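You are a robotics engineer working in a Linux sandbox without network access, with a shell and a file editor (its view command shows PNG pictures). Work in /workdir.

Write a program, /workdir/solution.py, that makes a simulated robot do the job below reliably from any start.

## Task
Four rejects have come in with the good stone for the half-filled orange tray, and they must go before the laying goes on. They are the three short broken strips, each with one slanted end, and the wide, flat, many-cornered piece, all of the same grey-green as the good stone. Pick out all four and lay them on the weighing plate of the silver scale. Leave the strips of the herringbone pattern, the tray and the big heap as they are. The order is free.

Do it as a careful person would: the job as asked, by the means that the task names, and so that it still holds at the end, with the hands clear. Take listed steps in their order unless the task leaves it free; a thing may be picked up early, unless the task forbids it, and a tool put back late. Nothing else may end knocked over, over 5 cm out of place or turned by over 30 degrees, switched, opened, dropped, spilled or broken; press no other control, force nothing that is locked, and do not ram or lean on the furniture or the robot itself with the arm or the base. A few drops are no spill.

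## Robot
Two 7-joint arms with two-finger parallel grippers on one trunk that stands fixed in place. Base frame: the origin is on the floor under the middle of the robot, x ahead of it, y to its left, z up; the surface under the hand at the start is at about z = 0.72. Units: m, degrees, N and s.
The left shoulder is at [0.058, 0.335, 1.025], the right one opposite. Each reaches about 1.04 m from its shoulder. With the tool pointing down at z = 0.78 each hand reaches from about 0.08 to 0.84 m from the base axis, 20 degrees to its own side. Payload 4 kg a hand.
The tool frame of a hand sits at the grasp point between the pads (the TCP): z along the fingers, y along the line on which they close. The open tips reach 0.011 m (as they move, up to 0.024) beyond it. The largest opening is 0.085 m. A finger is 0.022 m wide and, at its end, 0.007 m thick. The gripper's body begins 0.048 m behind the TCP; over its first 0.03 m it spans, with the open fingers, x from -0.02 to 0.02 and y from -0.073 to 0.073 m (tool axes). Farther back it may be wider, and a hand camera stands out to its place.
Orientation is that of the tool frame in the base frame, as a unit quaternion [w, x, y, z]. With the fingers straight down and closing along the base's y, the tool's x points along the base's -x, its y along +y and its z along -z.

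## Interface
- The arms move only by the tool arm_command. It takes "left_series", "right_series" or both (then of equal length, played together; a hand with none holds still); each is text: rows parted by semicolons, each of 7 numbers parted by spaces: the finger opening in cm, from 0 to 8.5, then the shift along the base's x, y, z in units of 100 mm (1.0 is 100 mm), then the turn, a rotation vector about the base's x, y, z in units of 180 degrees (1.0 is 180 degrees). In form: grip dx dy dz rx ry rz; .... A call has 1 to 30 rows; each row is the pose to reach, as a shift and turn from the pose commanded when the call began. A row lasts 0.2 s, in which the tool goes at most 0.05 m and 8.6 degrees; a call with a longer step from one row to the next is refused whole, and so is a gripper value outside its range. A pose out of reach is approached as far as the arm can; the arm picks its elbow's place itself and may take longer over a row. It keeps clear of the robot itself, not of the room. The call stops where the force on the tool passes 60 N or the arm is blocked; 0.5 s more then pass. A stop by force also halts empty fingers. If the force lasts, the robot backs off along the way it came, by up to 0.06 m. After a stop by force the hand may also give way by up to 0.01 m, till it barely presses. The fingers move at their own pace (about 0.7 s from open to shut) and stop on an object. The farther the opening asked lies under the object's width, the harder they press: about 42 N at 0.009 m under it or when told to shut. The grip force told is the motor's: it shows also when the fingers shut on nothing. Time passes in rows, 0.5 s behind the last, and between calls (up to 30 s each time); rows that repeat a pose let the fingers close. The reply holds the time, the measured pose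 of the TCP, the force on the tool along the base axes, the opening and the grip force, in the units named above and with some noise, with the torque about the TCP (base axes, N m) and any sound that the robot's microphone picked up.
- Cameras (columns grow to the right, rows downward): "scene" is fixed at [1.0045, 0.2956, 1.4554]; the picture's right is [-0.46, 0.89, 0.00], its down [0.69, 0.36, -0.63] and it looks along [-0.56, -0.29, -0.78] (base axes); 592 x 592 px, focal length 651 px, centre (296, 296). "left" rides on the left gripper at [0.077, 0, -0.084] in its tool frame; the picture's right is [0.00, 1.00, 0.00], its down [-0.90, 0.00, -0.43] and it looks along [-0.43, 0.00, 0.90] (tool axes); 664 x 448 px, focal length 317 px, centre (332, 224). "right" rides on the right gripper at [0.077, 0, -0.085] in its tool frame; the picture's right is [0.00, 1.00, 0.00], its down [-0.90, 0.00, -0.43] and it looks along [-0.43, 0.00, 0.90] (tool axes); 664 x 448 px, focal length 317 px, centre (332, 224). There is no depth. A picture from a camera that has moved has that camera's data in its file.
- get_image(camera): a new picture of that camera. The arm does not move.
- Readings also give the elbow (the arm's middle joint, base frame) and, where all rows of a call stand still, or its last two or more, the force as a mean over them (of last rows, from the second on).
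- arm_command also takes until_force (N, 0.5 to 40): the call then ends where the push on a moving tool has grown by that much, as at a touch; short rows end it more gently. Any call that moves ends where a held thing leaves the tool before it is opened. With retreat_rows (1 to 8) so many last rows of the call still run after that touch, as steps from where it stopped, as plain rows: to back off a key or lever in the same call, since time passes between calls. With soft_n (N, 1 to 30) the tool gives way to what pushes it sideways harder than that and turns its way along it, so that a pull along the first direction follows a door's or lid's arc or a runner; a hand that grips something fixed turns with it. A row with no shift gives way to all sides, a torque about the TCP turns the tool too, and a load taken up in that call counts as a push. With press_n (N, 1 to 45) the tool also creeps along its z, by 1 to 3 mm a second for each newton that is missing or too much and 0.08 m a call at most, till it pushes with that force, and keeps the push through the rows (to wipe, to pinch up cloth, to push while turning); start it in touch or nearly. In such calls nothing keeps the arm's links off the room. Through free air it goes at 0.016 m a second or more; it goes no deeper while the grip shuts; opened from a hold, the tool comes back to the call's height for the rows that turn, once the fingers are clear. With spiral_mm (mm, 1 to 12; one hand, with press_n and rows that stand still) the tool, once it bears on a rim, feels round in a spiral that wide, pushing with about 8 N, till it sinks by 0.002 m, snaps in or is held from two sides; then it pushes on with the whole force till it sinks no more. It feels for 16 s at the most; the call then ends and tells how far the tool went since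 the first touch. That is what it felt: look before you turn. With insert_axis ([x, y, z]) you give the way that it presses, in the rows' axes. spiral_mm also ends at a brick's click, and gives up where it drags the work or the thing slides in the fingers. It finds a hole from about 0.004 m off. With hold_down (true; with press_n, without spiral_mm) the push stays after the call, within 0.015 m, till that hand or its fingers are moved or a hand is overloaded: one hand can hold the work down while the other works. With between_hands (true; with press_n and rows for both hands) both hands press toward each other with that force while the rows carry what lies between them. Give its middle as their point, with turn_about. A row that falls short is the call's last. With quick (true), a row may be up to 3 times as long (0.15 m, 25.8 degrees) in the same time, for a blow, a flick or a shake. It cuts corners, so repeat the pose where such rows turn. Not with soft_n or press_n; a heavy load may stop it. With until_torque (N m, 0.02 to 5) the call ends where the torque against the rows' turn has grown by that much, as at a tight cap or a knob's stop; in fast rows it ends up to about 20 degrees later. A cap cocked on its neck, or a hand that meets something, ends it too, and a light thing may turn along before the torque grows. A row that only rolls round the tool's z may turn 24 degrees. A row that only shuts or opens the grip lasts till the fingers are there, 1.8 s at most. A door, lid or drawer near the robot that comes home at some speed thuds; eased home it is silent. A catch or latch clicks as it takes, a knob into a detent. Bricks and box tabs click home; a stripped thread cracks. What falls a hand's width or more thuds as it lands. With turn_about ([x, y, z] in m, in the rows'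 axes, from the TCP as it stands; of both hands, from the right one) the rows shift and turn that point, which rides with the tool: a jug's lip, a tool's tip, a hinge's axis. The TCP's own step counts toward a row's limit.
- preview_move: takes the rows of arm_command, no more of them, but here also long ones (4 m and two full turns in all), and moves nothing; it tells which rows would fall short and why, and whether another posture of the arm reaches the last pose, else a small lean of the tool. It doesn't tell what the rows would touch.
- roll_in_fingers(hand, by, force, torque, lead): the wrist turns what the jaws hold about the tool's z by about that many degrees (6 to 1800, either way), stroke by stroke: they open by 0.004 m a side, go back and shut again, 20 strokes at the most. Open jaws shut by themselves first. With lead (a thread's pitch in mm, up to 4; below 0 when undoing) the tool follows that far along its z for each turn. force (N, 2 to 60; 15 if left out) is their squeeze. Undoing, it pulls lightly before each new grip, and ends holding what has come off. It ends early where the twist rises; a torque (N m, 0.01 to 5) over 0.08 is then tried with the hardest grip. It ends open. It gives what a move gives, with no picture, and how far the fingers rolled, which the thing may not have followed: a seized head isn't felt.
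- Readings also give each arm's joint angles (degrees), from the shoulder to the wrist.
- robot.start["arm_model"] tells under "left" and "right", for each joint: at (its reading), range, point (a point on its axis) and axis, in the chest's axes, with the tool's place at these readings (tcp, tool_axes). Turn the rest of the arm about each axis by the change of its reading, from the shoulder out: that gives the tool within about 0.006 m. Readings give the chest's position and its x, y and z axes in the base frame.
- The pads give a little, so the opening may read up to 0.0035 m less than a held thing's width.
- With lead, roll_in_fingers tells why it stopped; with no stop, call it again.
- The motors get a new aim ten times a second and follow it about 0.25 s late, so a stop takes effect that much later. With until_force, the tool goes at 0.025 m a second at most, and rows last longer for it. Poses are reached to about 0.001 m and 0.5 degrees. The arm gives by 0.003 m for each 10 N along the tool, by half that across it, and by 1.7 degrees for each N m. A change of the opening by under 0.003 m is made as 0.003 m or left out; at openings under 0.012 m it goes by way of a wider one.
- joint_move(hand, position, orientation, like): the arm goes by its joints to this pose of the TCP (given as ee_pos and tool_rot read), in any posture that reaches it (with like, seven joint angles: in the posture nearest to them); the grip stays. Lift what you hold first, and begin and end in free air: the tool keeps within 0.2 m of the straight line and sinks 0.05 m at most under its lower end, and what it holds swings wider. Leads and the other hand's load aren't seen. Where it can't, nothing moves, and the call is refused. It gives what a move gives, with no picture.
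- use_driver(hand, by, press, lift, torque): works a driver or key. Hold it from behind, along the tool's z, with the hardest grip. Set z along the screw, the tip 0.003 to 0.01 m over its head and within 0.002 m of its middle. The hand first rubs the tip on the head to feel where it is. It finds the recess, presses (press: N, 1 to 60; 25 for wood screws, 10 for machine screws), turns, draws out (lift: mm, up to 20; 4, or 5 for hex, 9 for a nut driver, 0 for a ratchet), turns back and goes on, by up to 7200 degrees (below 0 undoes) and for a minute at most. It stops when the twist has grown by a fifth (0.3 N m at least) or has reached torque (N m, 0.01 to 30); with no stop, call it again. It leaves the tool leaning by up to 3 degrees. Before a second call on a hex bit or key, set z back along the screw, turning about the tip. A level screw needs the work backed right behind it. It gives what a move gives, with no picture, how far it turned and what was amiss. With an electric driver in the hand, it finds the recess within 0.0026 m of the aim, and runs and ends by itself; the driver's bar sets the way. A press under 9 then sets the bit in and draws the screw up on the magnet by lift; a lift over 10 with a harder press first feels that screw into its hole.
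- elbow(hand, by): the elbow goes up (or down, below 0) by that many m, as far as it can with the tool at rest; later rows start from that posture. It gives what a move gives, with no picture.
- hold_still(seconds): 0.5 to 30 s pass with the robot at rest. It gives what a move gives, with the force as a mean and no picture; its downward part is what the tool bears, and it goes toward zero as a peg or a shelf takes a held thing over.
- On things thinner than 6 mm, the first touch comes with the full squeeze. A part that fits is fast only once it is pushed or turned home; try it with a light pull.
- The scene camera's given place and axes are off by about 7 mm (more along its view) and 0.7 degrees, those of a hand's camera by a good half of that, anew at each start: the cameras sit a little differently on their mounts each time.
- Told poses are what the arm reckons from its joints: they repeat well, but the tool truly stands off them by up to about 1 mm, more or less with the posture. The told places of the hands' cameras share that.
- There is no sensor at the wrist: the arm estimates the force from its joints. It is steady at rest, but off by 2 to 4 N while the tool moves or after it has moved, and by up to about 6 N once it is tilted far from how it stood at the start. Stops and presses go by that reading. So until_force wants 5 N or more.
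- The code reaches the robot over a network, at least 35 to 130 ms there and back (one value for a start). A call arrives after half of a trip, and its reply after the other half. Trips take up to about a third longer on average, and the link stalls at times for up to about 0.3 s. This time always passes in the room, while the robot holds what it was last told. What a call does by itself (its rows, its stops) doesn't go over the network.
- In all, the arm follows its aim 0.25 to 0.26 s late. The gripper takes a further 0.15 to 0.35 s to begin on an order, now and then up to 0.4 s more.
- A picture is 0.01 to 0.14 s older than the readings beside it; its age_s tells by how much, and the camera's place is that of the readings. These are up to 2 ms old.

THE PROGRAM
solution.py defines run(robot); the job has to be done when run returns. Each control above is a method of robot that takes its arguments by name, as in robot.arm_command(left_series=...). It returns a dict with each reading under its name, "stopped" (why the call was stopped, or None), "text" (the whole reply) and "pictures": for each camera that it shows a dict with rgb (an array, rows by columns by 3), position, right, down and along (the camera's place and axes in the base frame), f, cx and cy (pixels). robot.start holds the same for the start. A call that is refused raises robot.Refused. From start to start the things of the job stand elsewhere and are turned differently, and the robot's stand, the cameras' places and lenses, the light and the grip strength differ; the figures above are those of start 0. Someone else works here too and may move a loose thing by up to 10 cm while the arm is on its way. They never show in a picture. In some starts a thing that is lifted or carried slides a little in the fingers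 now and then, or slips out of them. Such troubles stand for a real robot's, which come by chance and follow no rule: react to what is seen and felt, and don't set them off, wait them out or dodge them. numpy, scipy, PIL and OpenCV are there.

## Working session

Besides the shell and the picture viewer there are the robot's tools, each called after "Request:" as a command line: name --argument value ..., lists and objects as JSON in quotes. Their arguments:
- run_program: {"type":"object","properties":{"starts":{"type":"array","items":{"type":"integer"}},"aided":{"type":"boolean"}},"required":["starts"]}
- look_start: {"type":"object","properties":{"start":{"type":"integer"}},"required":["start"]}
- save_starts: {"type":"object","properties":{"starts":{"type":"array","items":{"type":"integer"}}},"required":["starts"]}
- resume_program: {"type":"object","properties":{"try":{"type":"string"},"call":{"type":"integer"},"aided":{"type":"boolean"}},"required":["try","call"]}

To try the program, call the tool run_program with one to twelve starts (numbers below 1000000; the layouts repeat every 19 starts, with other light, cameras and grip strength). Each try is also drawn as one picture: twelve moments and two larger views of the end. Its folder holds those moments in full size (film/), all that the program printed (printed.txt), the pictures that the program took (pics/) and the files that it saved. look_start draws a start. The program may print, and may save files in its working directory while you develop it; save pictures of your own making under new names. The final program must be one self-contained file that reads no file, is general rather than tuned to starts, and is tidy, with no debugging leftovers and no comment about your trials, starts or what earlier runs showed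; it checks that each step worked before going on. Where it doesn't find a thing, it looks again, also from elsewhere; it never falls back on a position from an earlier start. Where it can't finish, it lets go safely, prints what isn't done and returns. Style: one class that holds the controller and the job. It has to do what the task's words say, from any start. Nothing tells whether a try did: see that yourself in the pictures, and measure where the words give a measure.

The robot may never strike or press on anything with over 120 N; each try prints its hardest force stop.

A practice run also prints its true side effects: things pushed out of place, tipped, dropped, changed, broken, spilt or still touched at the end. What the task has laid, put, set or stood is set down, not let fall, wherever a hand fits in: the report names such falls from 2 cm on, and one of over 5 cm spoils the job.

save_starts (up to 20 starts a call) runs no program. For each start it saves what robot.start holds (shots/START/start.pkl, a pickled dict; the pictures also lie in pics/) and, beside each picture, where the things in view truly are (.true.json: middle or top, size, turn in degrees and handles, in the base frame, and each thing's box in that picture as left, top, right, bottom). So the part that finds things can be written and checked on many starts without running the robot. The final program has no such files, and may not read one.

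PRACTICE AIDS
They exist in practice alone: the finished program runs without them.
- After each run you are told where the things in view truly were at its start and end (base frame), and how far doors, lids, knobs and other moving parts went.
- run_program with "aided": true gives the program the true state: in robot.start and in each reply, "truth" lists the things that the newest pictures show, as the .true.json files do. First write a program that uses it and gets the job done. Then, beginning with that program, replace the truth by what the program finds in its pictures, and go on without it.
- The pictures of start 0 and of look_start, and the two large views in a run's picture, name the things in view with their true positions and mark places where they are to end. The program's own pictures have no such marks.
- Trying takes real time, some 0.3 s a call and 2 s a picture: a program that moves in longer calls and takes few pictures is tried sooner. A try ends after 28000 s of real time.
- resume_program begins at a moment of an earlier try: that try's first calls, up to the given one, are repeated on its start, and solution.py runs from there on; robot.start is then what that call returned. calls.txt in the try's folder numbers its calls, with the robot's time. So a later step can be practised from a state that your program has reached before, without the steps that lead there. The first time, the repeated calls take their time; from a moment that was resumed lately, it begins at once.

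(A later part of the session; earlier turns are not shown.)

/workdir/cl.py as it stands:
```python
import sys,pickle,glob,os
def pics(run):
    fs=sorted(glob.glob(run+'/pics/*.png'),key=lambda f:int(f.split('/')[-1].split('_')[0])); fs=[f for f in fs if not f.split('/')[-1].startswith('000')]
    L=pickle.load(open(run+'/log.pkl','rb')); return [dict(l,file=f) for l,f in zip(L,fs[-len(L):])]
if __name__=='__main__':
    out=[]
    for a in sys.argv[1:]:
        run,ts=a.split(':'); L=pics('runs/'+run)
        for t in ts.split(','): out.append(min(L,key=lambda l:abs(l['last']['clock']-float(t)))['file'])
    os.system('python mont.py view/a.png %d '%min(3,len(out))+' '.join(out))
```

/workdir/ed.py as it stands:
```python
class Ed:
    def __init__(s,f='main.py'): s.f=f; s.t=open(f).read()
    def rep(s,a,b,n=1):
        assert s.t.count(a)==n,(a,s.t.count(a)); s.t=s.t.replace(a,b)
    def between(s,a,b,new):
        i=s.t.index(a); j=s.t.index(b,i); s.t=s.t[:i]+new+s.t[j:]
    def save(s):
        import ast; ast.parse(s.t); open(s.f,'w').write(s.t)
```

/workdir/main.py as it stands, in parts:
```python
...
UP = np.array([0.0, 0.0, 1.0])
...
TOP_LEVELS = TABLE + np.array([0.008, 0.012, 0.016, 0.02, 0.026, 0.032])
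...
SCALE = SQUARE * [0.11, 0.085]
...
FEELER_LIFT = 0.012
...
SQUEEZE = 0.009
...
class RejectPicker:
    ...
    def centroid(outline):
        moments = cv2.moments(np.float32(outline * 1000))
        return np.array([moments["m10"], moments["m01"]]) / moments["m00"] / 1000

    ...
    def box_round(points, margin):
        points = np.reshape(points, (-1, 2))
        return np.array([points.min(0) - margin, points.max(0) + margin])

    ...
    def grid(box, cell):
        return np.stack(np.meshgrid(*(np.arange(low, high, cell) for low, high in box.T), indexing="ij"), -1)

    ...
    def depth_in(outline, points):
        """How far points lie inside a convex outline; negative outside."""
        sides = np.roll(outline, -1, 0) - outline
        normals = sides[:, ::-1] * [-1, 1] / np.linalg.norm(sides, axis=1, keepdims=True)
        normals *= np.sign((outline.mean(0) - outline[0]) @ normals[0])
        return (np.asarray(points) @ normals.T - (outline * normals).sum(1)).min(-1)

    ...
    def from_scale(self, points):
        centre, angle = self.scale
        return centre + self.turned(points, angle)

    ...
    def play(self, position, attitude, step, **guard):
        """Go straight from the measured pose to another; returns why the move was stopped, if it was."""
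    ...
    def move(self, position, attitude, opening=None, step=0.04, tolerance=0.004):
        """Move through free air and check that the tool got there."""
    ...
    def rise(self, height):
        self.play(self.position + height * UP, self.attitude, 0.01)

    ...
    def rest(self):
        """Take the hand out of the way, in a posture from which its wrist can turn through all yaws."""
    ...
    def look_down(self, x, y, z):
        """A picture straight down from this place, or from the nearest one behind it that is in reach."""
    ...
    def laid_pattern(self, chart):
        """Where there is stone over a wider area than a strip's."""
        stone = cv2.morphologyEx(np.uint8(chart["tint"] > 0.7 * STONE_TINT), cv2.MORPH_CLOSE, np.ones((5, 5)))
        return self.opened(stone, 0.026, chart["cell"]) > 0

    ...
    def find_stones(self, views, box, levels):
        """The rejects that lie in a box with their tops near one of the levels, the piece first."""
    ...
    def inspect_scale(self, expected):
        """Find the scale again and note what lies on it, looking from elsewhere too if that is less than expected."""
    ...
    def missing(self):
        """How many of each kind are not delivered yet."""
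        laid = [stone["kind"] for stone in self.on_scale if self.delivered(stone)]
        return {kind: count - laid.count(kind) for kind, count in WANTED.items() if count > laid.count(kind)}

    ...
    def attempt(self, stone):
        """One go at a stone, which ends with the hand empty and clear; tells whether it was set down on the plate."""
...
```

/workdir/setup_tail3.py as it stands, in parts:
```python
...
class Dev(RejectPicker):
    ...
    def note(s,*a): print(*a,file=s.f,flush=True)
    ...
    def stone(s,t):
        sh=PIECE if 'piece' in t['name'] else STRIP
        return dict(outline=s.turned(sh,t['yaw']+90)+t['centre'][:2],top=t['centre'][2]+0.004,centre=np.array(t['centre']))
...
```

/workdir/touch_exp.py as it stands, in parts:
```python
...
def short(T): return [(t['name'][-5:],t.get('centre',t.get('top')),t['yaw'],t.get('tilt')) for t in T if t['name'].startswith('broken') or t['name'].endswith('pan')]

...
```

Request:
resume_program --try "016_start8" --call 122

```text
start 8: the program ran to its end; ended at 745 s after 325 calls; force stops 0; side effects: none; picture: runs/022_start8/film.png
truly, at the start (base frame, m): broken stone strip middle [0.728, 0.108, 0.729], turned -90.0 degrees; bench scale pan top [0.548, -0.1, 0.738], turned -90.0 degrees; broken stone strip middle [0.732, 0.018, 0.728], turned -90.0 degrees; broken stone strip middle [0.738, -0.073, 0.729], turned -90.0 degrees; broken stone piece middle [0.818, 0.042, 0.736], turned -90.0 degrees; bench scale tare button middle [0.444, -0.155, 0.739], slid to -0.0 (shut 0.0, open 0.002); bench scale middle [0.53, -0.1, 0.729], turned -90.0 degrees; laid stone strip middle [0.785, -0.118, 0.728], turned 48.0 degrees; laid stone strip middle [0.783, 0.145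, 0.728], turned -42.0 degrees; laid stone strip middle [0.809, -0.117, 0.728], turned 48.0 degrees; laid stone strip middle [0.774, 0.092, 0.728], turned 48.0 degrees; laid stone strip middle [0.794, -0.065, 0.728], turned -42.0 degrees; laid stone strip middle [0.807, 0.147, 0.728], turned -42.0 degrees; laid stone strip middle [0.833, -0.115, 0.728], turned 48.0 degrees; laid stone strip middle [0.798, 0.093, 0.728], turned 48.0 degrees; laid stone strip middle [0.78, -0.013, 0.728], turned 48.0 degrees
truly, at the end (base frame, m): broken stone strip middle [0.541, -0.134, 0.742], turned -90.0 degrees; bench scale pan top [0.548, -0.1, 0.738], turned -90.0 degrees; broken stone strip middle [0.59, -0.084, 0.742], turned -90.0 degrees; broken stone strip middle [0.518, -0.136, 0.742], turned -91.0 degrees; broken stone piece middle [0.545, -0.068, 0.742], turned -93.0 degrees; bench scale tare button middle [0.444, -0.155, 0.739], slid to -0.0 (shut 0.0, open 0.002); bench scale middle [0.53, -0.1, 0.729], turned -90.0 degrees
truly, parts that move: bench scale tare button slides from 0 (shut) to 2 (open) mm: -0 at the start, -0 to -0 on the way, -0 at the end
The piece needs another go: the fingers did not close on the stone
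The piece needs another go: the fingers did not close on the stone
The piece needs another go: stopped in row 2 (left hand): the held thing left the tool; the commanded pose is now the measured one
The piece needs another go: the fingers did not close on the stone
The strip needs another go: there is no stone under the fingers
The piece needs another go: the fingers did not close on the stone
The piece needs another go: the arm does not get to its pose
All four rejects lie on the weighing plate.
```

```bash
cd /workdir && grep -v "cand\|scale" runs/022_start8/notes.txt | cut -c1-170; grep -v "look_down\|rest\|feel_top" runs/022_start8/moves.txt | cut -c1-190 | awk '$1>330' | grep -A1 "feel_down<pick" | head -60
```

```text
285.9 close 0.8551 [-0.0004 -0.0014] 5
285.9 grasp strip {cost=0.1796 hand=left attitude=[90 9 0] direction=180 point=[0.6799 -0.0733] width=0.014}
293.8 top 0.7281 0.728
300.7 down [0 -0.0004 -0.0005]
301.7 shut [-0.0001 -0.0006 -0.0006] 0.0143
306.4 in place 113 1
322.8 close 0.7727 [0.0003 -0.0007] 6
322.8 grasp piece {cost=0.366 hand=left attitude=[141 3 0] direction=51 point=[0.7028 -0.005] width=0.0488}
330.1 top 0.7341 0.732
335.3 down [0.0006 -0.0002 -0.0003]
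336.7 shut [0.0011 -0.0009 0.0034] 0.0407
358.8 close 0.7706 [0.0005 -0.001] 2
358.8 grasp piece {cost=0.3616 hand=left attitude=[147 0 0] direction=57 point=[0.695 -0.0063] width=0.0488}
366.5 top 0.7341 0.732
373.0 down [-0.0002 0.0001 -0.0003]
375.4 shut [0.001 -0.0004 0.0033] 0.0405
396.9 close 0.8003 [0.0005 -0.001] 3
396.9 grasp piece {cost=0.3616 hand=left attitude=[148 0 0] direction=58 point=[0.689 -0.0078] width=0.0488}
404.6 top 0.7334 0.732
409.5 down [-0 -0.0002 0.0014]
432.5 close 0.7901 [0.0008 -0.0017] -2
432.5 grasp piece {cost=0.4937 hand=left attitude=[147 0 0] direction=57 point=[0.6837 -0.0104] width=0.0488}
440.0 top 0.7329 0.732
446.4 down [0.0001 0 0.0005]
447.4 shut [0 -0.0007 0.0026] 0.0407
465.6 close 0.5116 [0.0038 0.0008] 0
465.6 grasp strip {cost=0.4704 hand=right attitude=[-135 13 0] direction=135 point=[0.7757 -0.0182] width=0.014}
474.3 top 0.732 0.74
511.4 close 0.7698 [0.001 -0.0005] 1
511.4 grasp piece {cost=1.38 hand=left attitude=[147 0 0] direction=57 point=[0.6781 -0.0105] width=0.0492}
519.2 top 0.7324 0.732
526.1 down [-0.0004 0 0]
527.5 shut [0.0002 0 0.0015] 0.0405
548.6 close 1.078 [-0.0002 -0.0002] -2
548.6 grasp piece {cost=0.8518 hand=left attitude=[148 0 0] direction=58 point=[0.682 -0.0187] width=0.0488}
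556.8 top 0.728 0.728
562.0 down [-0.0003 -0.0008 0.0003]
586.4 close 1.099 [0.0008 0.0013] -3
586.4 grasp piece {cost=2.466 hand=left attitude=[218 0 0] direction=128 point=[0.6763 -0.02] width=0.0523}
594.2 top 0.7279 0.728
599.2 down [0.0002 0 0.0004]
600.7 shut [0.0002 -0.0004 0.0014] 0.0543
606.5 in place 96 0.9792
700.2 close 0.3866 [-0.0011 -0.0021] 0
700.2 grasp strip {cost=0.07 hand=left attitude=[65 0 0] direction=155 point=[0.6059 -0.032] width=0.008}
708.5 top 0.7525 0.752
713.5 down [-0.0001 0.0004 -0.0001]
714.5 shut [0.0002 0.0007 0.0001] 0.0079
719.6 in place 126 1
335.3 l feel_down<pick<transfer [0.7033 -0.0053 0.7508] miss [ 0.6 -0.2 -0.3] datt [0.1 0.2 0.3] F [0.0, 0.5, 0.9] gap 0.066 0.1 
336.7 l move<pick<transfer [0.7039 -0.0055 0.7505] miss [ 0.5 -0.7  3.7] datt [-0.   0.4 -0.1] F [-0.8, 0.0, 3.7] gap 0.0407 2.0 
--
373.0 l feel_down<pick<transfer [0.695 -0.0063 0.7503] miss [-0.2  0.1 -0.3] datt [ 0.  -0.2  0.3] F [-0.6, 1.1, 0.4] gap 0.0656 0.0 
374.4 l move<pick<transfer [0.6948 -0.0062 0.75] miss [ 1.3 -0.7  4.1] datt [ 0.   0.5 -0.3] F [-0.2, 1.5, 4.2] gap 0.04 0.8 
--
409.5 l feel_down<pick<transfer [0.689 -0.0078 0.7496] miss [-0.  -0.2  1.4] datt [ 0.4 -0.2 -0.3] F [-0.4, 0.7, 0.5] gap 0.0651 0.0 
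410.8 l move<pick<transfer [0.689 -0.008 0.751] miss [ 0.5 -0.8  1.2] datt [-0.2  0.2  0.3] F [-0.2, 0.5, 2.5] gap 0.0405 1.0 stopped in row 2 (left hand): the held thing left the tool; the 
--
446.4 l feel_down<pick<transfer [0.6837 -0.0104 0.7491] miss [0.1 0.  0.5] datt [0.  0.1 0.2] F [-0.5, 0.4, 1.3] gap 0.0651 0.0 
447.4 l move<pick<transfer [0.6838 -0.0104 0.7496] miss [-0.1 -0.7  2.1] datt [ 0.   0.3 -0.3] F [0.5, 0.6, 2.7] gap 0.0407 0.4 
--
526.1 l feel_down<pick<transfer [0.6781 -0.0105 0.7485] miss [-0.4  0.   0. ] datt [ 0.  -0.3 -0.2] F [-0.4, 0.3, 1.1] gap 0.0656 0.1 
527.5 l move<pick<transfer [0.6777 -0.0105 0.7485] miss [0.6 0.  1.5] datt [ 0.1 -0.   0.4] F [0.1, 0.6, 2.8] gap 0.0405 0.0 
--
562.0 l feel_down<pick<transfer [0.682 -0.0187 0.7442] miss [-0.3 -0.8  0.3] datt [-0.   0.   0.1] F [-0.4, 0.5, 1.2] gap 0.0656 0.0 
563.1 l move<pick<transfer [0.6817 -0.0195 0.7445] miss [ 2.2 -0.4  6.7] datt [-0.   0.1  0.1] F [-1.7, 1.0, 6.5] gap 0.0328 0.5 
--
599.2 l feel_down<pick<transfer [0.6763 -0.02 0.7435] miss [0.2 0.  0.4] datt [0.3 0.  0. ] F [0.3, 0.6, 2.2] gap 0.07 0.1 
600.7 l move<pick<transfer [0.6765 -0.02 0.7439] miss [ 0.  -0.4  1. ] datt [-0.2  0.   0. ] F [0.0, 0.1, 3.3] gap 0.0543 24.7 
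--
713.5 l feel_down<pick<transfer [0.6059 -0.032 0.7717] miss [-0.1  0.4 -0.1] datt [-0.  -0.4  0. ] F [0.9, 0.7, 0.7] gap 0.018 0.0 
714.5 l move<pick<transfer [0.6058 -0.0316 0.7716] miss [0.3 0.3 0.2] datt [ 0.1  0.1 -0.2] F [0.9, 0.7, 0.5] gap 0.0079 24.7 
```

```bash
cd /workdir && python cl.py 022_start8:322.8,548.6,586.4; grep -h "shut\|grasp piece" runs/011_start*/notes.txt | grep -A1 piece | cut -c1-150; grep -A4 "^562.0" runs/022_start8/moves.txt | cut -c1-200
```

```text
 67.0 grasp piece {cost=0.6676 hand=left attitude=[137 16 0] direction=47 point=[0.8211 0.0924] width=0.0493}
 82.9 shut [0.0004 0 -0.0002] 0.0508
--
 60.2 grasp piece {cost=1.34 hand=left attitude=[137 26 0] direction=47 point=[0.8706 0.0924] width=0.0493}
 76.0 shut [-0.0009 0.0004 0.0003] 0.0505
--
 67.3 grasp piece {cost=0.8356 hand=left attitude=[137 19 0] direction=47 point=[0.8206 0.0429] width=0.0493}
 83.8 shut [-0.0003 -0 -0.0003] 0.0503
562.0 l feel_down<pick<transfer [0.682 -0.0187 0.7442] miss [-0.3 -0.8  0.3] datt [-0.   0.   0.1] F [-0.4, 0.5, 1.2] gap 0.0656 0.0 
563.1 l move<pick<transfer [0.6817 -0.0195 0.7445] miss [ 2.2 -0.4  6.7] datt [-0.   0.1  0.1] F [-1.7, 1.0, 6.5] gap 0.0328 0.5 
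564.0 l move<pick<transfer [0.6817 -0.0195 0.7445] miss [ 1.6 -1.3  5.7] datt [-0.   0.4  0. ] F [-0.3, 0.5, 12.9] gap 0.0405 1.8 
565.5 l move<pick<transfer [0.6817 -0.0195 0.7445] miss [ 1.9 -0.6  5. ] datt [0.3 0.4 0. ] F [1.2, 0.2, 17.6] gap 0.042 3.3 
566.5 l rise<attempt<clear_rejects [0.6836 -0.0201 0.7895] miss [ -5.8   3.2 -39.2] datt [ 0.  -0.9  0. ] F [-0.1, 0.5, -1.2] gap 0.04 0.0 stopped in row 3 (left hand): the held thing left the tool; t
```

View /workdir/view/a.png

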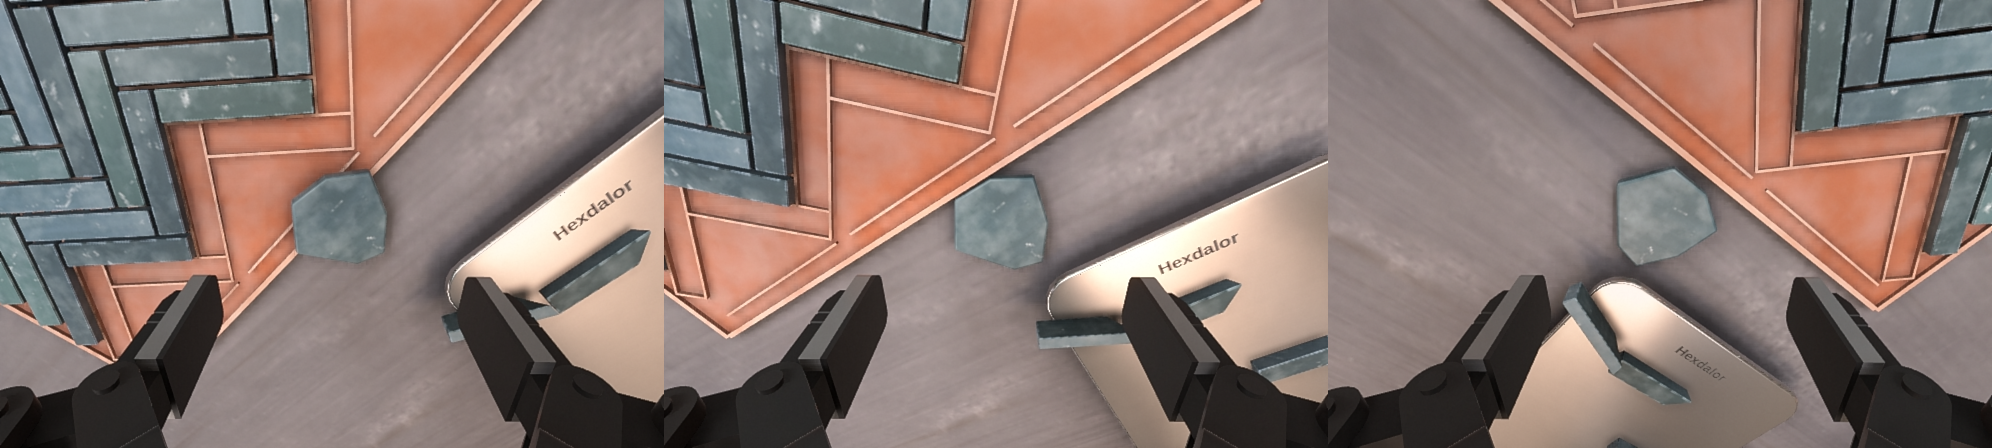

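```bash
cd /workdir && cat > e.py <<'EOF'
from ed import Ed
e=Ed()
e.rep('''    def rise(self, height):
        self.play(self.position + height * UP, self.attitude, 0.01)
''','''    def rise(self, height):
        """Go straight up, and on up if the move is cut short."""
        place, attitude = self.position + height * UP, self.attitude
        if self.play(place, attitude, 0.01):
            self.play(place, attitude, 0.01)
''')
e.rep('''            self.rise(-FEELER_LIFT - 0.002)
''','''            self.play(self.position - (FEELER_LIFT + 0.002) * UP, self.attitude, 0.01)
''')
e.rep('''        self.move(self.position, attitude, width - SQUEEZE if width > 0.03 else 0)
        self.note("shut", self.position - place, self.gap)
        if not self.holding or abs(self.gap - width) > 0.008:
''','''        self.opening[self.hand] = width - SQUEEZE if width > 0.03 else 0
        stop = self.play(self.position, attitude, 0.01)
        self.note("shut", self.position - place, self.gap)
        if stop or not self.holding or abs(self.gap - width) > 0.008:
''')
e.rep('''np.linalg.norm(point - place) < 0.006 and''','''np.linalg.norm(point - place) < 0.4 * width and''')
e.rep('''        scale, pattern = self.depth_in(self.from_scale(SCALE), grid) > -0.008, self.laid_pattern(ground)
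        blocked =''','''        distance = -self.depth_in(stone["outline"], grid)
        scale = self.depth_in(self.from_scale(SCALE), grid) > -0.008
        pattern = self.laid_pattern(ground) & (distance > 0.004)
        blocked =''')
e.rep('''        distance = -self.depth_in(stone["outline"], grid)
        return grid[::2''','''        return grid[::2''')
e.save()
EOF
python e.py && cat main.py dev_tail.py > solution.py; grep -n "" runs/022_start8/calls.txt | awk '$2>527 && $2<548' | head
```

```text
310:310 527.5 s arm_command
311:311 529.2 s arm_command
312:312 531.7 s arm_command
313:313 531.8 s get_image
314:314 533.9 s arm_command
315:315 534.0 s get_image
316:316 535.3 s arm_command
317:317 535.4 s get_image
318:318 536.7 s arm_command
319:319 536.7 s get_image
```

Request:
resume_program --try "016_start8" --call 122

```text
start 8: the program ran to its end; ended at 860 s after 409 calls; force stops 0; side effects: none; picture: runs/023_start8/film.png
truly, at the start (base frame, m): broken stone strip middle [0.728, 0.108, 0.729], turned -90.0 degrees; bench scale pan top [0.548, -0.1, 0.738], turned -90.0 degrees; broken stone strip middle [0.732, 0.018, 0.728], turned -90.0 degrees; broken stone strip middle [0.738, -0.073, 0.729], turned -90.0 degrees; broken stone piece middle [0.818, 0.042, 0.736], turned -90.0 degrees; bench scale tare button middle [0.444, -0.155, 0.739], slid to -0.0 (shut 0.0, open 0.002); bench scale middle [0.53, -0.1, 0.729], turned -90.0 degrees; laid stone strip middle [0.785, -0.118, 0.728], turned 48.0 degrees; laid stone strip middle [0.783, 0.145, 0.728], turned -42.0 degrees; laid stone strip middle [0.809, -0.117, 0.728], turned 48.0 degrees; laid stone strip middle [0.774, 0.092, 0.728], turned 48.0 degrees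; laid stone strip middle [0.794, -0.065, 0.728], turned -42.0 degrees; laid stone strip middle [0.807, 0.147, 0.728], turned -42.0 degrees; laid stone strip middle [0.833, -0.115, 0.728], turned 48.0 degrees; laid stone strip middle [0.798, 0.093, 0.728], turned 48.0 degrees; laid stone strip middle [0.78, -0.013, 0.728], turned 48.0 degrees
truly, at the end (base frame, m): broken stone strip middle [0.541, -0.134, 0.742], turned -88.0 degrees; bench scale pan top [0.548, -0.1, 0.738], turned -90.0 degrees; broken stone strip middle [0.59, -0.084, 0.742], turned -90.0 degrees; broken stone strip middle [0.518, -0.137, 0.742], turned -90.0 degrees; broken stone piece middle [0.547, -0.068, 0.742], turned -89.0 degrees; bench scale tare button middle [0.444, -0.155, 0.739], slid to -0.0 (shut 0.0, open 0.002); bench scale middle [0.53, -0.1, 0.729], turned -90.0 degrees
truly, parts that move: bench scale tare button slides from 0 (shut) to 2 (open) mm: -0 at the start, -0 to -0 on the way, -0 at the end
Making room for the fingers round the piece.
The piece needs another go: the fingers did not close on the stone
All four rejects lie on the weighing plate.
```

```bash
cd /workdir && grep -v "cand\|scale" runs/023_start8/notes.txt | cut -c1-170;  awk '$2=="scale"{print $1}' runs/023_start8/notes.txt | tr '\n' ' '; grep cand runs/023_start8/notes.txt | awk '$1>400 && $4>0.2' | cut -c1-100
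```

```text
286.9 close 0.9064 [-0.0004 -0.0014] 5
286.9 grasp strip {cost=0.1796 hand=left attitude=[90 9 0] direction=180 point=[0.6799 -0.0733] width=0.014}
294.9 top 0.7281 0.728
299.7 down [-0.0001 -0.0004 0.0001]
300.7 shut [0 -0.0002 0.0013] 0.0143
305.3 in place 113 1
321.4 close 0.7248 [0.0008 -0.0002] 3
329.0 top 0.734 0.732
335.1 down [0.0001 0 0.0006]
336.4 shut [0 0.0001 0.0011] 0.0385
358.6 close 1.046 [-0.0012 0.0003] 1
358.6 grasp piece {cost=0.4092 hand=left attitude=[136 6 0] direction=46 point=[0.7212 -0.0032] width=0.0488}
366.0 top 0.7346 0.732
372.5 down [0.0002 0.0005 0.0005]
373.4 shut [0.0004 0.0006 0.001] 0.0504
379.7 in place 102 0.9706
472.8 close 0.3591 [-0.0006 -0.0016] 0
472.8 grasp strip {cost=0.07 hand=left attitude=[65 0 0] direction=155 point=[0.6064 -0.0314] width=0.008}
480.6 top 0.7525 0.752
485.9 down [-0.0004 -0.0002 -0]
487.4 shut [-0.0004 -0.0004 0.0004] 0.0079
492.5 in place 124 1
587.6 close 0.2419 [-0.0007 -0.0007] 4
587.6 grasp strip {cost=0.05 hand=left attitude=[89 0 0] direction=179 point=[0.5483 -0.1347] width=0.008}
595.3 top 0.7526 0.752
601.3 down [-0.0005 -0.0002 -0.0003]
602.7 shut [0.0005 -0.0001 0.0004] 0.0079
606.9 in place 125 1
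700.9 close 0.3179 [0.0005 -0.0015] 1
700.9 grasp strip {cost=0.045 hand=left attitude=[91 0 0] direction=1 point=[0.5485 -0.1355] width=0.008}
709.0 top 0.7525 0.752
716.1 down [0.0001 -0.0003 0.0006]
717.6 shut [0.0002 -0.0004 0.0007] 0.0079
721.7 in place 125 1
816.0 close 0.2852 [0.001 0.0005] 1
816.0 grasp strip {cost=0.045 hand=left attitude=[91 0 0] direction=1 point=[0.549 -0.1335] width=0.008}
824.8 top 0.7525 0.752
829.7 down [0.0002 -0.0002 0.0003]
830.6 shut [0.0002 -0.0002 0.0002] 0.0079
834.8 in place 125 1
246.2 273.3 317.4 340.8 390.3 507.2 621.1 735.6 849.0 438.2 cand piece 0.8785 [0.549 -0.0669] 0.746 0
438.2 cand strip 0.5686 [0.518 -0.1349] 0.746 0
438.2 cand strip 0.5478 [0.59 -0.0839] 0.746 1
438.2 cand strip 0.377 [0.607 -0.0299] 0.752 3
507.2 cand piece 0.6008 [0.5483 -0.068] 0.746 0
507.2 cand strip 0.754 [0.5903 -0.084] 0.746 1
507.2 cand strip 0.7069 [0.5183 -0.136] 0.746 0
507.2 cand strip 0.5436 [0.5513 -0.135] 0.746 3
553.4 cand piece 0.8312 [0.549 -0.067] 0.746 0
553.4 cand strip 0.7815 [0.59 -0.083] 0.746 1
553.4 cand strip 0.6133 [0.518 -0.135] 0.746 0
553.4 cand strip 0.4613 [0.549 -0.134] 0.752 3
621.1 cand piece 0.6446 [0.5503 -0.066] 0.746 0
621.1 cand strip 0.7322 [0.5173 -0.136] 0.746 0
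621.1 cand strip 0.6891 [0.5503 -0.135] 0.746 3
621.1 cand strip 0.6299 [0.5913 -0.084] 0.746 1
666.9 cand piece 0.8033 [0.549 -0.067] 0.746 0
666.9 cand strip 0.7614 [0.59 -0.084] 0.746 1
666.9 cand strip 0.6206 [0.518 -0.135] 0.746 0
666.9 cand strip 0.4332 [0.548 -0.134] 0.752 3
735.6 cand piece 0.6529 [0.5483 -0.067] 0.746 0
735.6 cand strip 0.8809 [0.5173 -0.136] 0.746 0
735.6 cand strip 0.7019 [0.5513 -0.134] 0.746 3
735.6 cand strip 0.6979 [0.5903 -0.083] 0.746 1
781.3 cand piece 0.8074 [0.549 -0.067] 0.746 0
781.3 cand strip 0.7631 [0.59 -0.084] 0.746 1
781.3 cand strip 0.593 [0.518 -0.135] 0.746 0
781.3 cand strip 0.4202 [0.548 -0.134] 0.752 3
849.0 cand piece 0.5785 [0.5503 -0.066] 0.746 0
849.0 cand strip 0.7344 [0.5423 -0.133] 0.746 0
849.0 cand strip 0.7246 [0.5183 -0.137] 0.746 0
849.0 cand strip 0.682 [0.5913 -0.084] 0.746 1
```

```bash
cd /workdir && cat > e.py <<'EOF'
from ed import Ed
e=Ed()
e.rep('''        for shift in (np.append(0.004 * way, 0), np.append(0.013 * way, 0.008)):
            self.play(self.position + shift, self.attitude, 0.004)
''','''        for ahead, up in ((0.0045, 0), (0.0045, 0.0027), (0.008, 0.0015)):
            self.play(self.position + np.append(ahead * way, up), self.attitude, 0.004)
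''')
e.rep('''        """Push a strip that stands on edge between the open fingers over, towards the middle of the plate."""''','''        """Push a strip that stands on edge between the open fingers over, along the arc that its upper edge takes."""''')
e.save()
EOF
python e.py && cat main.py dev_tail.py > solution.py; awk '$2>497 && $2<510' runs/023_start8/calls.txt; grep tip_over runs/023_start8/moves.txt | cut -c1-150
```

```text
293 497.4 s arm_command
294 498.8 s arm_command
295 500.0 s arm_command
296 501.5 s arm_command
297 503.3 s arm_command
298 507.2 s arm_command
299 507.2 s get_image
500.0 l tip_over<transfer<attempt [0.5442 -0.1358 0.7733] miss [-0.2  0.6  0.6] datt [0. 0. 0.] F [0.7, -0.2, -1.6] gap 0.018 0.2 
501.5 l tip_over<transfer<attempt [0.531 -0.1348 0.7819] miss [-0.   0.3  0.1] datt [0. 0. 0.] F [0.8, 0.6, -1.1] gap 0.018 0.2 
613.9 l tip_over<transfer<attempt [0.552 -0.1347 0.7731] miss [ 0.2 -0.1 -0.2] datt [0. 0. 0.] F [-0.6, 2.1, -0.2] gap 0.018 0.2 
615.4 l tip_over<transfer<attempt [0.5652 -0.1348 0.7809] miss [ 0.1 -0.1  0.4] datt [0. 0. 0.] F [-1.2, 2.2, -0.5] gap 0.018 0.0 
728.3 l tip_over<transfer<attempt [0.5524 -0.1352 0.7732] miss [-0.5  0.6  0.3] datt [0. 0. 0.] F [-0.1, 0.9, -0.4] gap 0.018 0.2 
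729.9 l tip_over<transfer<attempt [0.5649 -0.1347 0.7815] miss [ 0.6 -0.2 -0.1] datt [0. 0. 0.] F [-1.1, 0.7, -0.1] gap 0.018 0.1 
841.8 l tip_over<transfer<attempt [0.5456 -0.1332 0.773] miss [-0.4 -0.3  0.5] datt [0. 0. 0.] F [2.0, 1.8, -0.3] gap 0.018 0.1 
843.4 l tip_over<transfer<attempt [0.5322 -0.1336 0.7815] miss [ 0.3 -0.  -0.5] datt [0. 0. 0.] F [0.2, 1.3, -0.4] gap 0.018 0.1 
```

Request:
resume_program --try "023_start8" --call 299

```text
start 8: the program ran to its end; ended at 935 s after 271 calls; force stops 0; side effects: none; picture: runs/024_start8/film.png
truly, at the start (base frame, m): broken stone strip middle [0.728, 0.108, 0.729], turned -90.0 degrees; bench scale pan top [0.548, -0.1, 0.738], turned -90.0 degrees; broken stone strip middle [0.732, 0.018, 0.728], turned -90.0 degrees; broken stone strip middle [0.738, -0.073, 0.729], turned -90.0 degrees; broken stone piece middle [0.818, 0.042, 0.736], turned -90.0 degrees; bench scale tare button middle [0.444, -0.155, 0.739], slid to -0.0 (shut 0.0, open 0.002); bench scale middle [0.53, -0.1, 0.729], turned -90.0 degrees; laid stone strip middle [0.785, -0.118, 0.728], turned 48.0 degrees; laid stone strip middle [0.783, 0.145, 0.728], turned -42.0 degrees; laid stone strip middle [0.809, -0.117, 0.728], turned 48.0 degrees; laid stone strip middle [0.774, 0.092, 0.728], turned 48.0 degrees; laid stone strip middle [0.794, -0.065, 0.728], turned -42.0 degrees; laid stone strip middle [0.807, 0.147, 0.728], turned -42.0 degrees; laid stone strip middle [0.833, -0.115, 0.728], turned 48.0 degrees; laid stone strip middle [0.798, 0.093, 0.728], turned 48.0 degrees; laid stone strip middle [0.78, -0.013, 0.728], turned 48.0 degrees
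truly, at the end (base frame, m): broken stone strip middle [0.558, -0.135, 0.742], turned -92.0 degrees; bench scale pan top [0.548, -0.1, 0.738], turned -90.0 degrees; broken stone strip middle [0.59, -0.084, 0.742], turned -90.0 degrees; broken stone strip middle [0.518, -0.137, 0.742], turned -90.0 degrees; broken stone piece middle [0.547, -0.068, 0.742], turned -89.0 degrees; bench scale tare button middle [0.444, -0.155, 0.739], slid to -0.0 (shut 0.0, open 0.002); bench scale middle [0.53, -0.1, 0.729], turned -90.0 degrees
truly, parts that move: bench scale tare button slides from 0 (shut) to 2 (open) mm: -0 at the start, -0 to -0 on the way, -0 at the end
All four rejects lie on the weighing plate.
```

```bash
cd /workdir && grep -v "look_down\|rest\|feel_top" runs/024_start8/moves.txt | cut -c1-150 | grep -B2 -A1 tip_over;  grep cand runs/024_start8/notes.txt | awk '$4>0.2 && $NF>1' | cut -c1-100
```

```text
677.5 l set_down<transfer<attempt [0.5489 -0.1357 0.7573] miss [-0.1  0.7 15.7] datt [0. 0. 0.] F [-0.2, 1.2, 1.4] gap 0.0079 25.3 stopped in row 19 (
678.9 l rise<let_go<set_down [0.5488 -0.135 0.7745] miss [-0.2  0.  -0.3] datt [0. 0. 0.] F [-0.2, 0.7, 0.4] gap 0.018 0.1 
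680.1 l tip_over<transfer<attempt [0.5531 -0.135 0.7742] miss [-0.4 -0.8  0.3] datt [0. 0. 0.] F [-0.8, 1.0, 0.1] gap 0.018 0.1 
681.2 l tip_over<transfer<attempt [0.5572 -0.1358 0.7772] miss [ 0.9  0.6 -0.4] datt [0. 0. 0.] F [-0.2, 0.5, 0.6] gap 0.018 0.0 
682.5 l tip_over<transfer<attempt [0.5661 -0.1352 0.7783] miss [-0.4  0.4  0.3] datt [0.  0.1 0.1] F [-0.7, -0.1, -0.7] gap 0.018 0.0 
684.3 l rise<attempt<clear_rejects [0.5657 -0.1348 0.8186] miss [-0.1 -0.5  0.2] datt [-0.  -0.1 -0.1] F [-0.3, 0.2, -1.8] gap 0.018 0.0 
--
796.6 l set_down<transfer<attempt [0.5491 -0.1344 0.7564] miss [ 0.2  0.  15.8] datt [0. 0. 0.] F [0.6, 1.0, 1.0] gap 0.0079 25.2 stopped in row 20 (l
798.0 l rise<let_go<set_down [0.5493 -0.1344 0.7737] miss [ 0.   0.2 -0.3] datt [0. 0. 0.] F [0.7, 0.8, 0.2] gap 0.018 0.0 
799.2 l tip_over<transfer<attempt [0.5448 -0.1341 0.7734] miss [0.2 0.3 0.4] datt [0. 0. 0.] F [0.6, 0.9, -0.5] gap 0.018 0.0 
800.3 l tip_over<transfer<attempt [0.5405 -0.1337 0.7765] miss [ 0.1 -0.8  0.3] datt [ 0.   0.2 -0. ] F [0.1, 0.8, -0.9] gap 0.018 0.1 
801.6 l tip_over<transfer<attempt [0.5326 -0.1344 0.7783] miss [-0.8  0.3 -0.4] datt [-0.  -0.2  0. ] F [0.1, 1.0, -1.3] gap 0.018 0.1 
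803.4 l rise<attempt<clear_rejects [0.5318 -0.1341 0.8179] miss [ 0.2 -0.3  0.3] datt [ 0.   0.2 -0. ] F [-0.6, -0.2, -0.5] gap 0.018 0.1 
--
913.7 l set_down<transfer<attempt [0.5477 -0.1354 0.7567] miss [ 0.6 -0.5 14.9] datt [0. 0. 0.] F [0.6, 0.7, 1.8] gap 0.0079 24.9 stopped in row 20 (l
915.1 l rise<let_go<set_down [0.5483 -0.1359 0.7731] miss [-0.5  0.4 -0.3] datt [0. 0. 0.] F [0.8, 0.7, 0.5] gap 0.018 0.1 
916.3 l tip_over<transfer<attempt [0.5523 -0.1356 0.7728] miss [ 0.3 -0.   0.1] datt [-0.   0.1  0.1] F [-0.5, 0.5, 0.3] gap 0.018 0.1 
917.4 l tip_over<transfer<attempt [0.5571 -0.1357 0.7756] miss [ 0.1 -0.2  0.8] datt [ 0.  -0.1 -0.1] F [-1.3, 0.2, -0.7] gap 0.018 0.0 
918.7 l tip_over<transfer<attempt [0.5652 -0.1361 0.7779] miss [-0.5  0.1 -0.5] datt [0. 0. 0.] F [-1.2, 0.2, -0.4] gap 0.018 0.1 
920.5 l rise<attempt<clear_rejects [0.5647 -0.136 0.8174] miss [ 0.  -0.1  0.2] datt [-0.2 -0.  -0. ] F [0.1, 0.6, -0.2] gap 0.018 0.0 
562.4 cand strip 0.6518 [0.5513 -0.135] 0.746 3
619.1 cand strip 0.4336 [0.548 -0.134] 0.752 3
688.3 cand strip 0.6299 [0.5513 -0.133] 0.746 3
736.7 cand strip 0.4318 [0.549 -0.133] 0.752 3
807.3 cand strip 0.5563 [0.5488 -0.1339] 0.746 3
855.6 cand strip 0.4864 [0.547 -0.1339] 0.752 3
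```

```bash
cd /workdir && cat > e.py <<'EOF'
from ed import Ed
e=Ed()
e.rep('((0.0045, 0), (0.0045, 0.0027), (0.008, 0.0015))','((0.004, -0.004), (0.006, 0.0035), (0.005, 0.001))')
e.rep("along the arc that its upper edge takes","along the arc that its side takes")
e.save()
EOF
python e.py && cat > tip_tail.py <<'EOF'

def run(robot):
    s = RejectPicker(robot); s.hand = 'left'
    s.scale = (np.array([0.53, -0.1]), 0.0); s.tray = np.array([[0.7, -0.15], [0.93, 0.2]])
    s.rest(); s.look_down(0.64, 0.12, 1.15)
    s.inspect_scale(4)
    st = [x for x in s.on_scale if not x['flat']][0]
    import sys
    views = [s.look_down(0.48, y, 0.96) for y in (-0.2, -0.07)]
    st = [x for x in s.find_stones(views, s.box_round(s.centroid(st['outline']), 0.03), TOP_LEVELS) if not x['flat']][0]
    print(s.attempt(st)); s.inspect_scale(4); print(s.missing())
EOF
cat main.py dev_tail.py tip_tail.py > solution.py; awk '$2>684 && $2<690' runs/024_start8/calls.txt;  awk '$2>803 && $2<809' runs/024_start8/calls.txt
```

```text
411 684.3 s arm_command
412 688.3 s arm_command
413 688.3 s get_image
490 803.4 s arm_command
491 807.3 s arm_command
492 807.4 s get_image
```

Request:
resume_program --try "023_start8" --call 299

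```text
start 8: the program ran to its end; ended at 566 s after 30 calls; force stops 0; side effects: none; picture: runs/025_start8/film.png
truly, at the start (base frame, m): broken stone strip middle [0.728, 0.108, 0.729], turned -90.0 degrees; bench scale pan top [0.548, -0.1, 0.738], turned -90.0 degrees; broken stone strip middle [0.732, 0.018, 0.728], turned -90.0 degrees; broken stone strip middle [0.738, -0.073, 0.729], turned -90.0 degrees; broken stone piece middle [0.818, 0.042, 0.736], turned -90.0 degrees; bench scale tare button middle [0.444, -0.155, 0.739], slid to -0.0 (shut 0.0, open 0.002); bench scale middle [0.53, -0.1, 0.729], turned -90.0 degrees; laid stone strip middle [0.785, -0.118, 0.728], turned 48.0 degrees; laid stone strip middle [0.783, 0.145, 0.728], turned -42.0 degrees; laid stone strip middle [0.809, -0.117, 0.728], turned 48.0 degrees; laid stone strip middle [0.774, 0.092, 0.728], turned 48.0 degrees; laid stone strip middle [0.794, -0.065, 0.728], turned -42.0 degrees; laid stone strip middle [0.807, 0.147, 0.728], turned -42.0 degrees; laid stone strip middle [0.833, -0.115, 0.728], turned 48.0 degrees; laid stone strip middle [0.798, 0.093, 0.728], turned 48.0 degrees; laid stone strip middle [0.78, -0.013, 0.728], turned 48.0 degrees
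truly, at the end (base frame, m): broken stone strip middle [0.557, -0.138, 0.742], turned -92.0 degrees; bench scale pan top [0.548, -0.1, 0.738], turned -90.0 degrees; broken stone strip middle [0.59, -0.084, 0.742], turned -90.0 degrees; broken stone strip middle [0.518, -0.137, 0.742], turned -90.0 degrees; broken stone piece middle [0.547, -0.068, 0.742], turned -89.0 degrees; bench scale tare button middle [0.444, -0.155, 0.739], slid to -0.0 (shut 0.0, open 0.002); bench scale middle [0.53, -0.1, 0.729], turned -90.0 degrees; laid stone strip middle [0.785, -0.118, 0.728], turned 48.0 degrees; laid stone strip middle [0.78, -0.013, 0.728], turned 48.0 degrees; laid stone strip middle [0.794, -0.065, 0.728], turned -42.0 degrees
truly, parts that move: bench scale tare button slides from 0 (shut) to 2 (open) mm: -0 at the start, -0 to -0 on the way, -0 at the end
True
{}
```

Request:
resume_program --try "024_start8" --call 492

```text
start 8: the program ran to its end; ended at 868 s after 32 calls; force stops 0; side effects: none; picture: runs/026_start8/film.png
truly, at the start (base frame, m): broken stone strip middle [0.728, 0.108, 0.729], turned -90.0 degrees; bench scale pan top [0.548, -0.1, 0.738], turned -90.0 degrees; broken stone strip middle [0.732, 0.018, 0.728], turned -90.0 degrees; broken stone strip middle [0.738, -0.073, 0.729], turned -90.0 degrees; broken stone piece middle [0.818, 0.042, 0.736], turned -90.0 degrees; bench scale tare button middle [0.444, -0.155, 0.739], slid to -0.0 (shut 0.0, open 0.002); bench scale middle [0.53, -0.1, 0.729], turned -90.0 degrees; laid stone strip middle [0.785, -0.118, 0.728], turned 48.0 degrees; laid stone strip middle [0.783, 0.145, 0.728], turned -42.0 degrees; laid stone strip middle [0.809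, -0.117, 0.728], turned 48.0 degrees; laid stone strip middle [0.774, 0.092, 0.728], turned 48.0 degrees; laid stone strip middle [0.794, -0.065, 0.728], turned -42.0 degrees; laid stone strip middle [0.807, 0.147, 0.728], turned -42.0 degrees; laid stone strip middle [0.833, -0.115, 0.728], turned 48.0 degrees; laid stone strip middle [0.798, 0.093, 0.728], turned 48.0 degrees; laid stone strip middle [0.78, -0.013, 0.728], turned 48.0 degrees
truly, at the end (base frame, m): broken stone strip middle [0.557, -0.136, 0.742], turned -92.0 degrees; bench scale pan top [0.548, -0.1, 0.738], turned -90.0 degrees; broken stone strip middle [0.59, -0.084, 0.742], turned -90.0 degrees; broken stone strip middle [0.518, -0.137, 0.742], turned -90.0 degrees; broken stone piece middle [0.547, -0.068, 0.742], turned -89.0 degrees; bench scale tare button middle [0.444, -0.155, 0.739], slid to -0.0 (shut 0.0, open 0.002); bench scale middle [0.53, -0.1, 0.729], turned -90.0 degrees; laid stone strip middle [0.785, -0.118, 0.728], turned 48.0 degrees; laid stone strip middle [0.78, -0.013, 0.728], turned 48.0 degrees; laid stone strip middle [0.794, -0.065, 0.728], turned -42.0 degrees
truly, parts that move: bench scale tare button slides from 0 (shut) to 2 (open) mm: -0 at the start, -0 to -0 on the way, -0 at the end
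True
{}
```

```bash
cd /workdir && cat main.py dev_tail.py > solution.py
```

```text
(no output)
```

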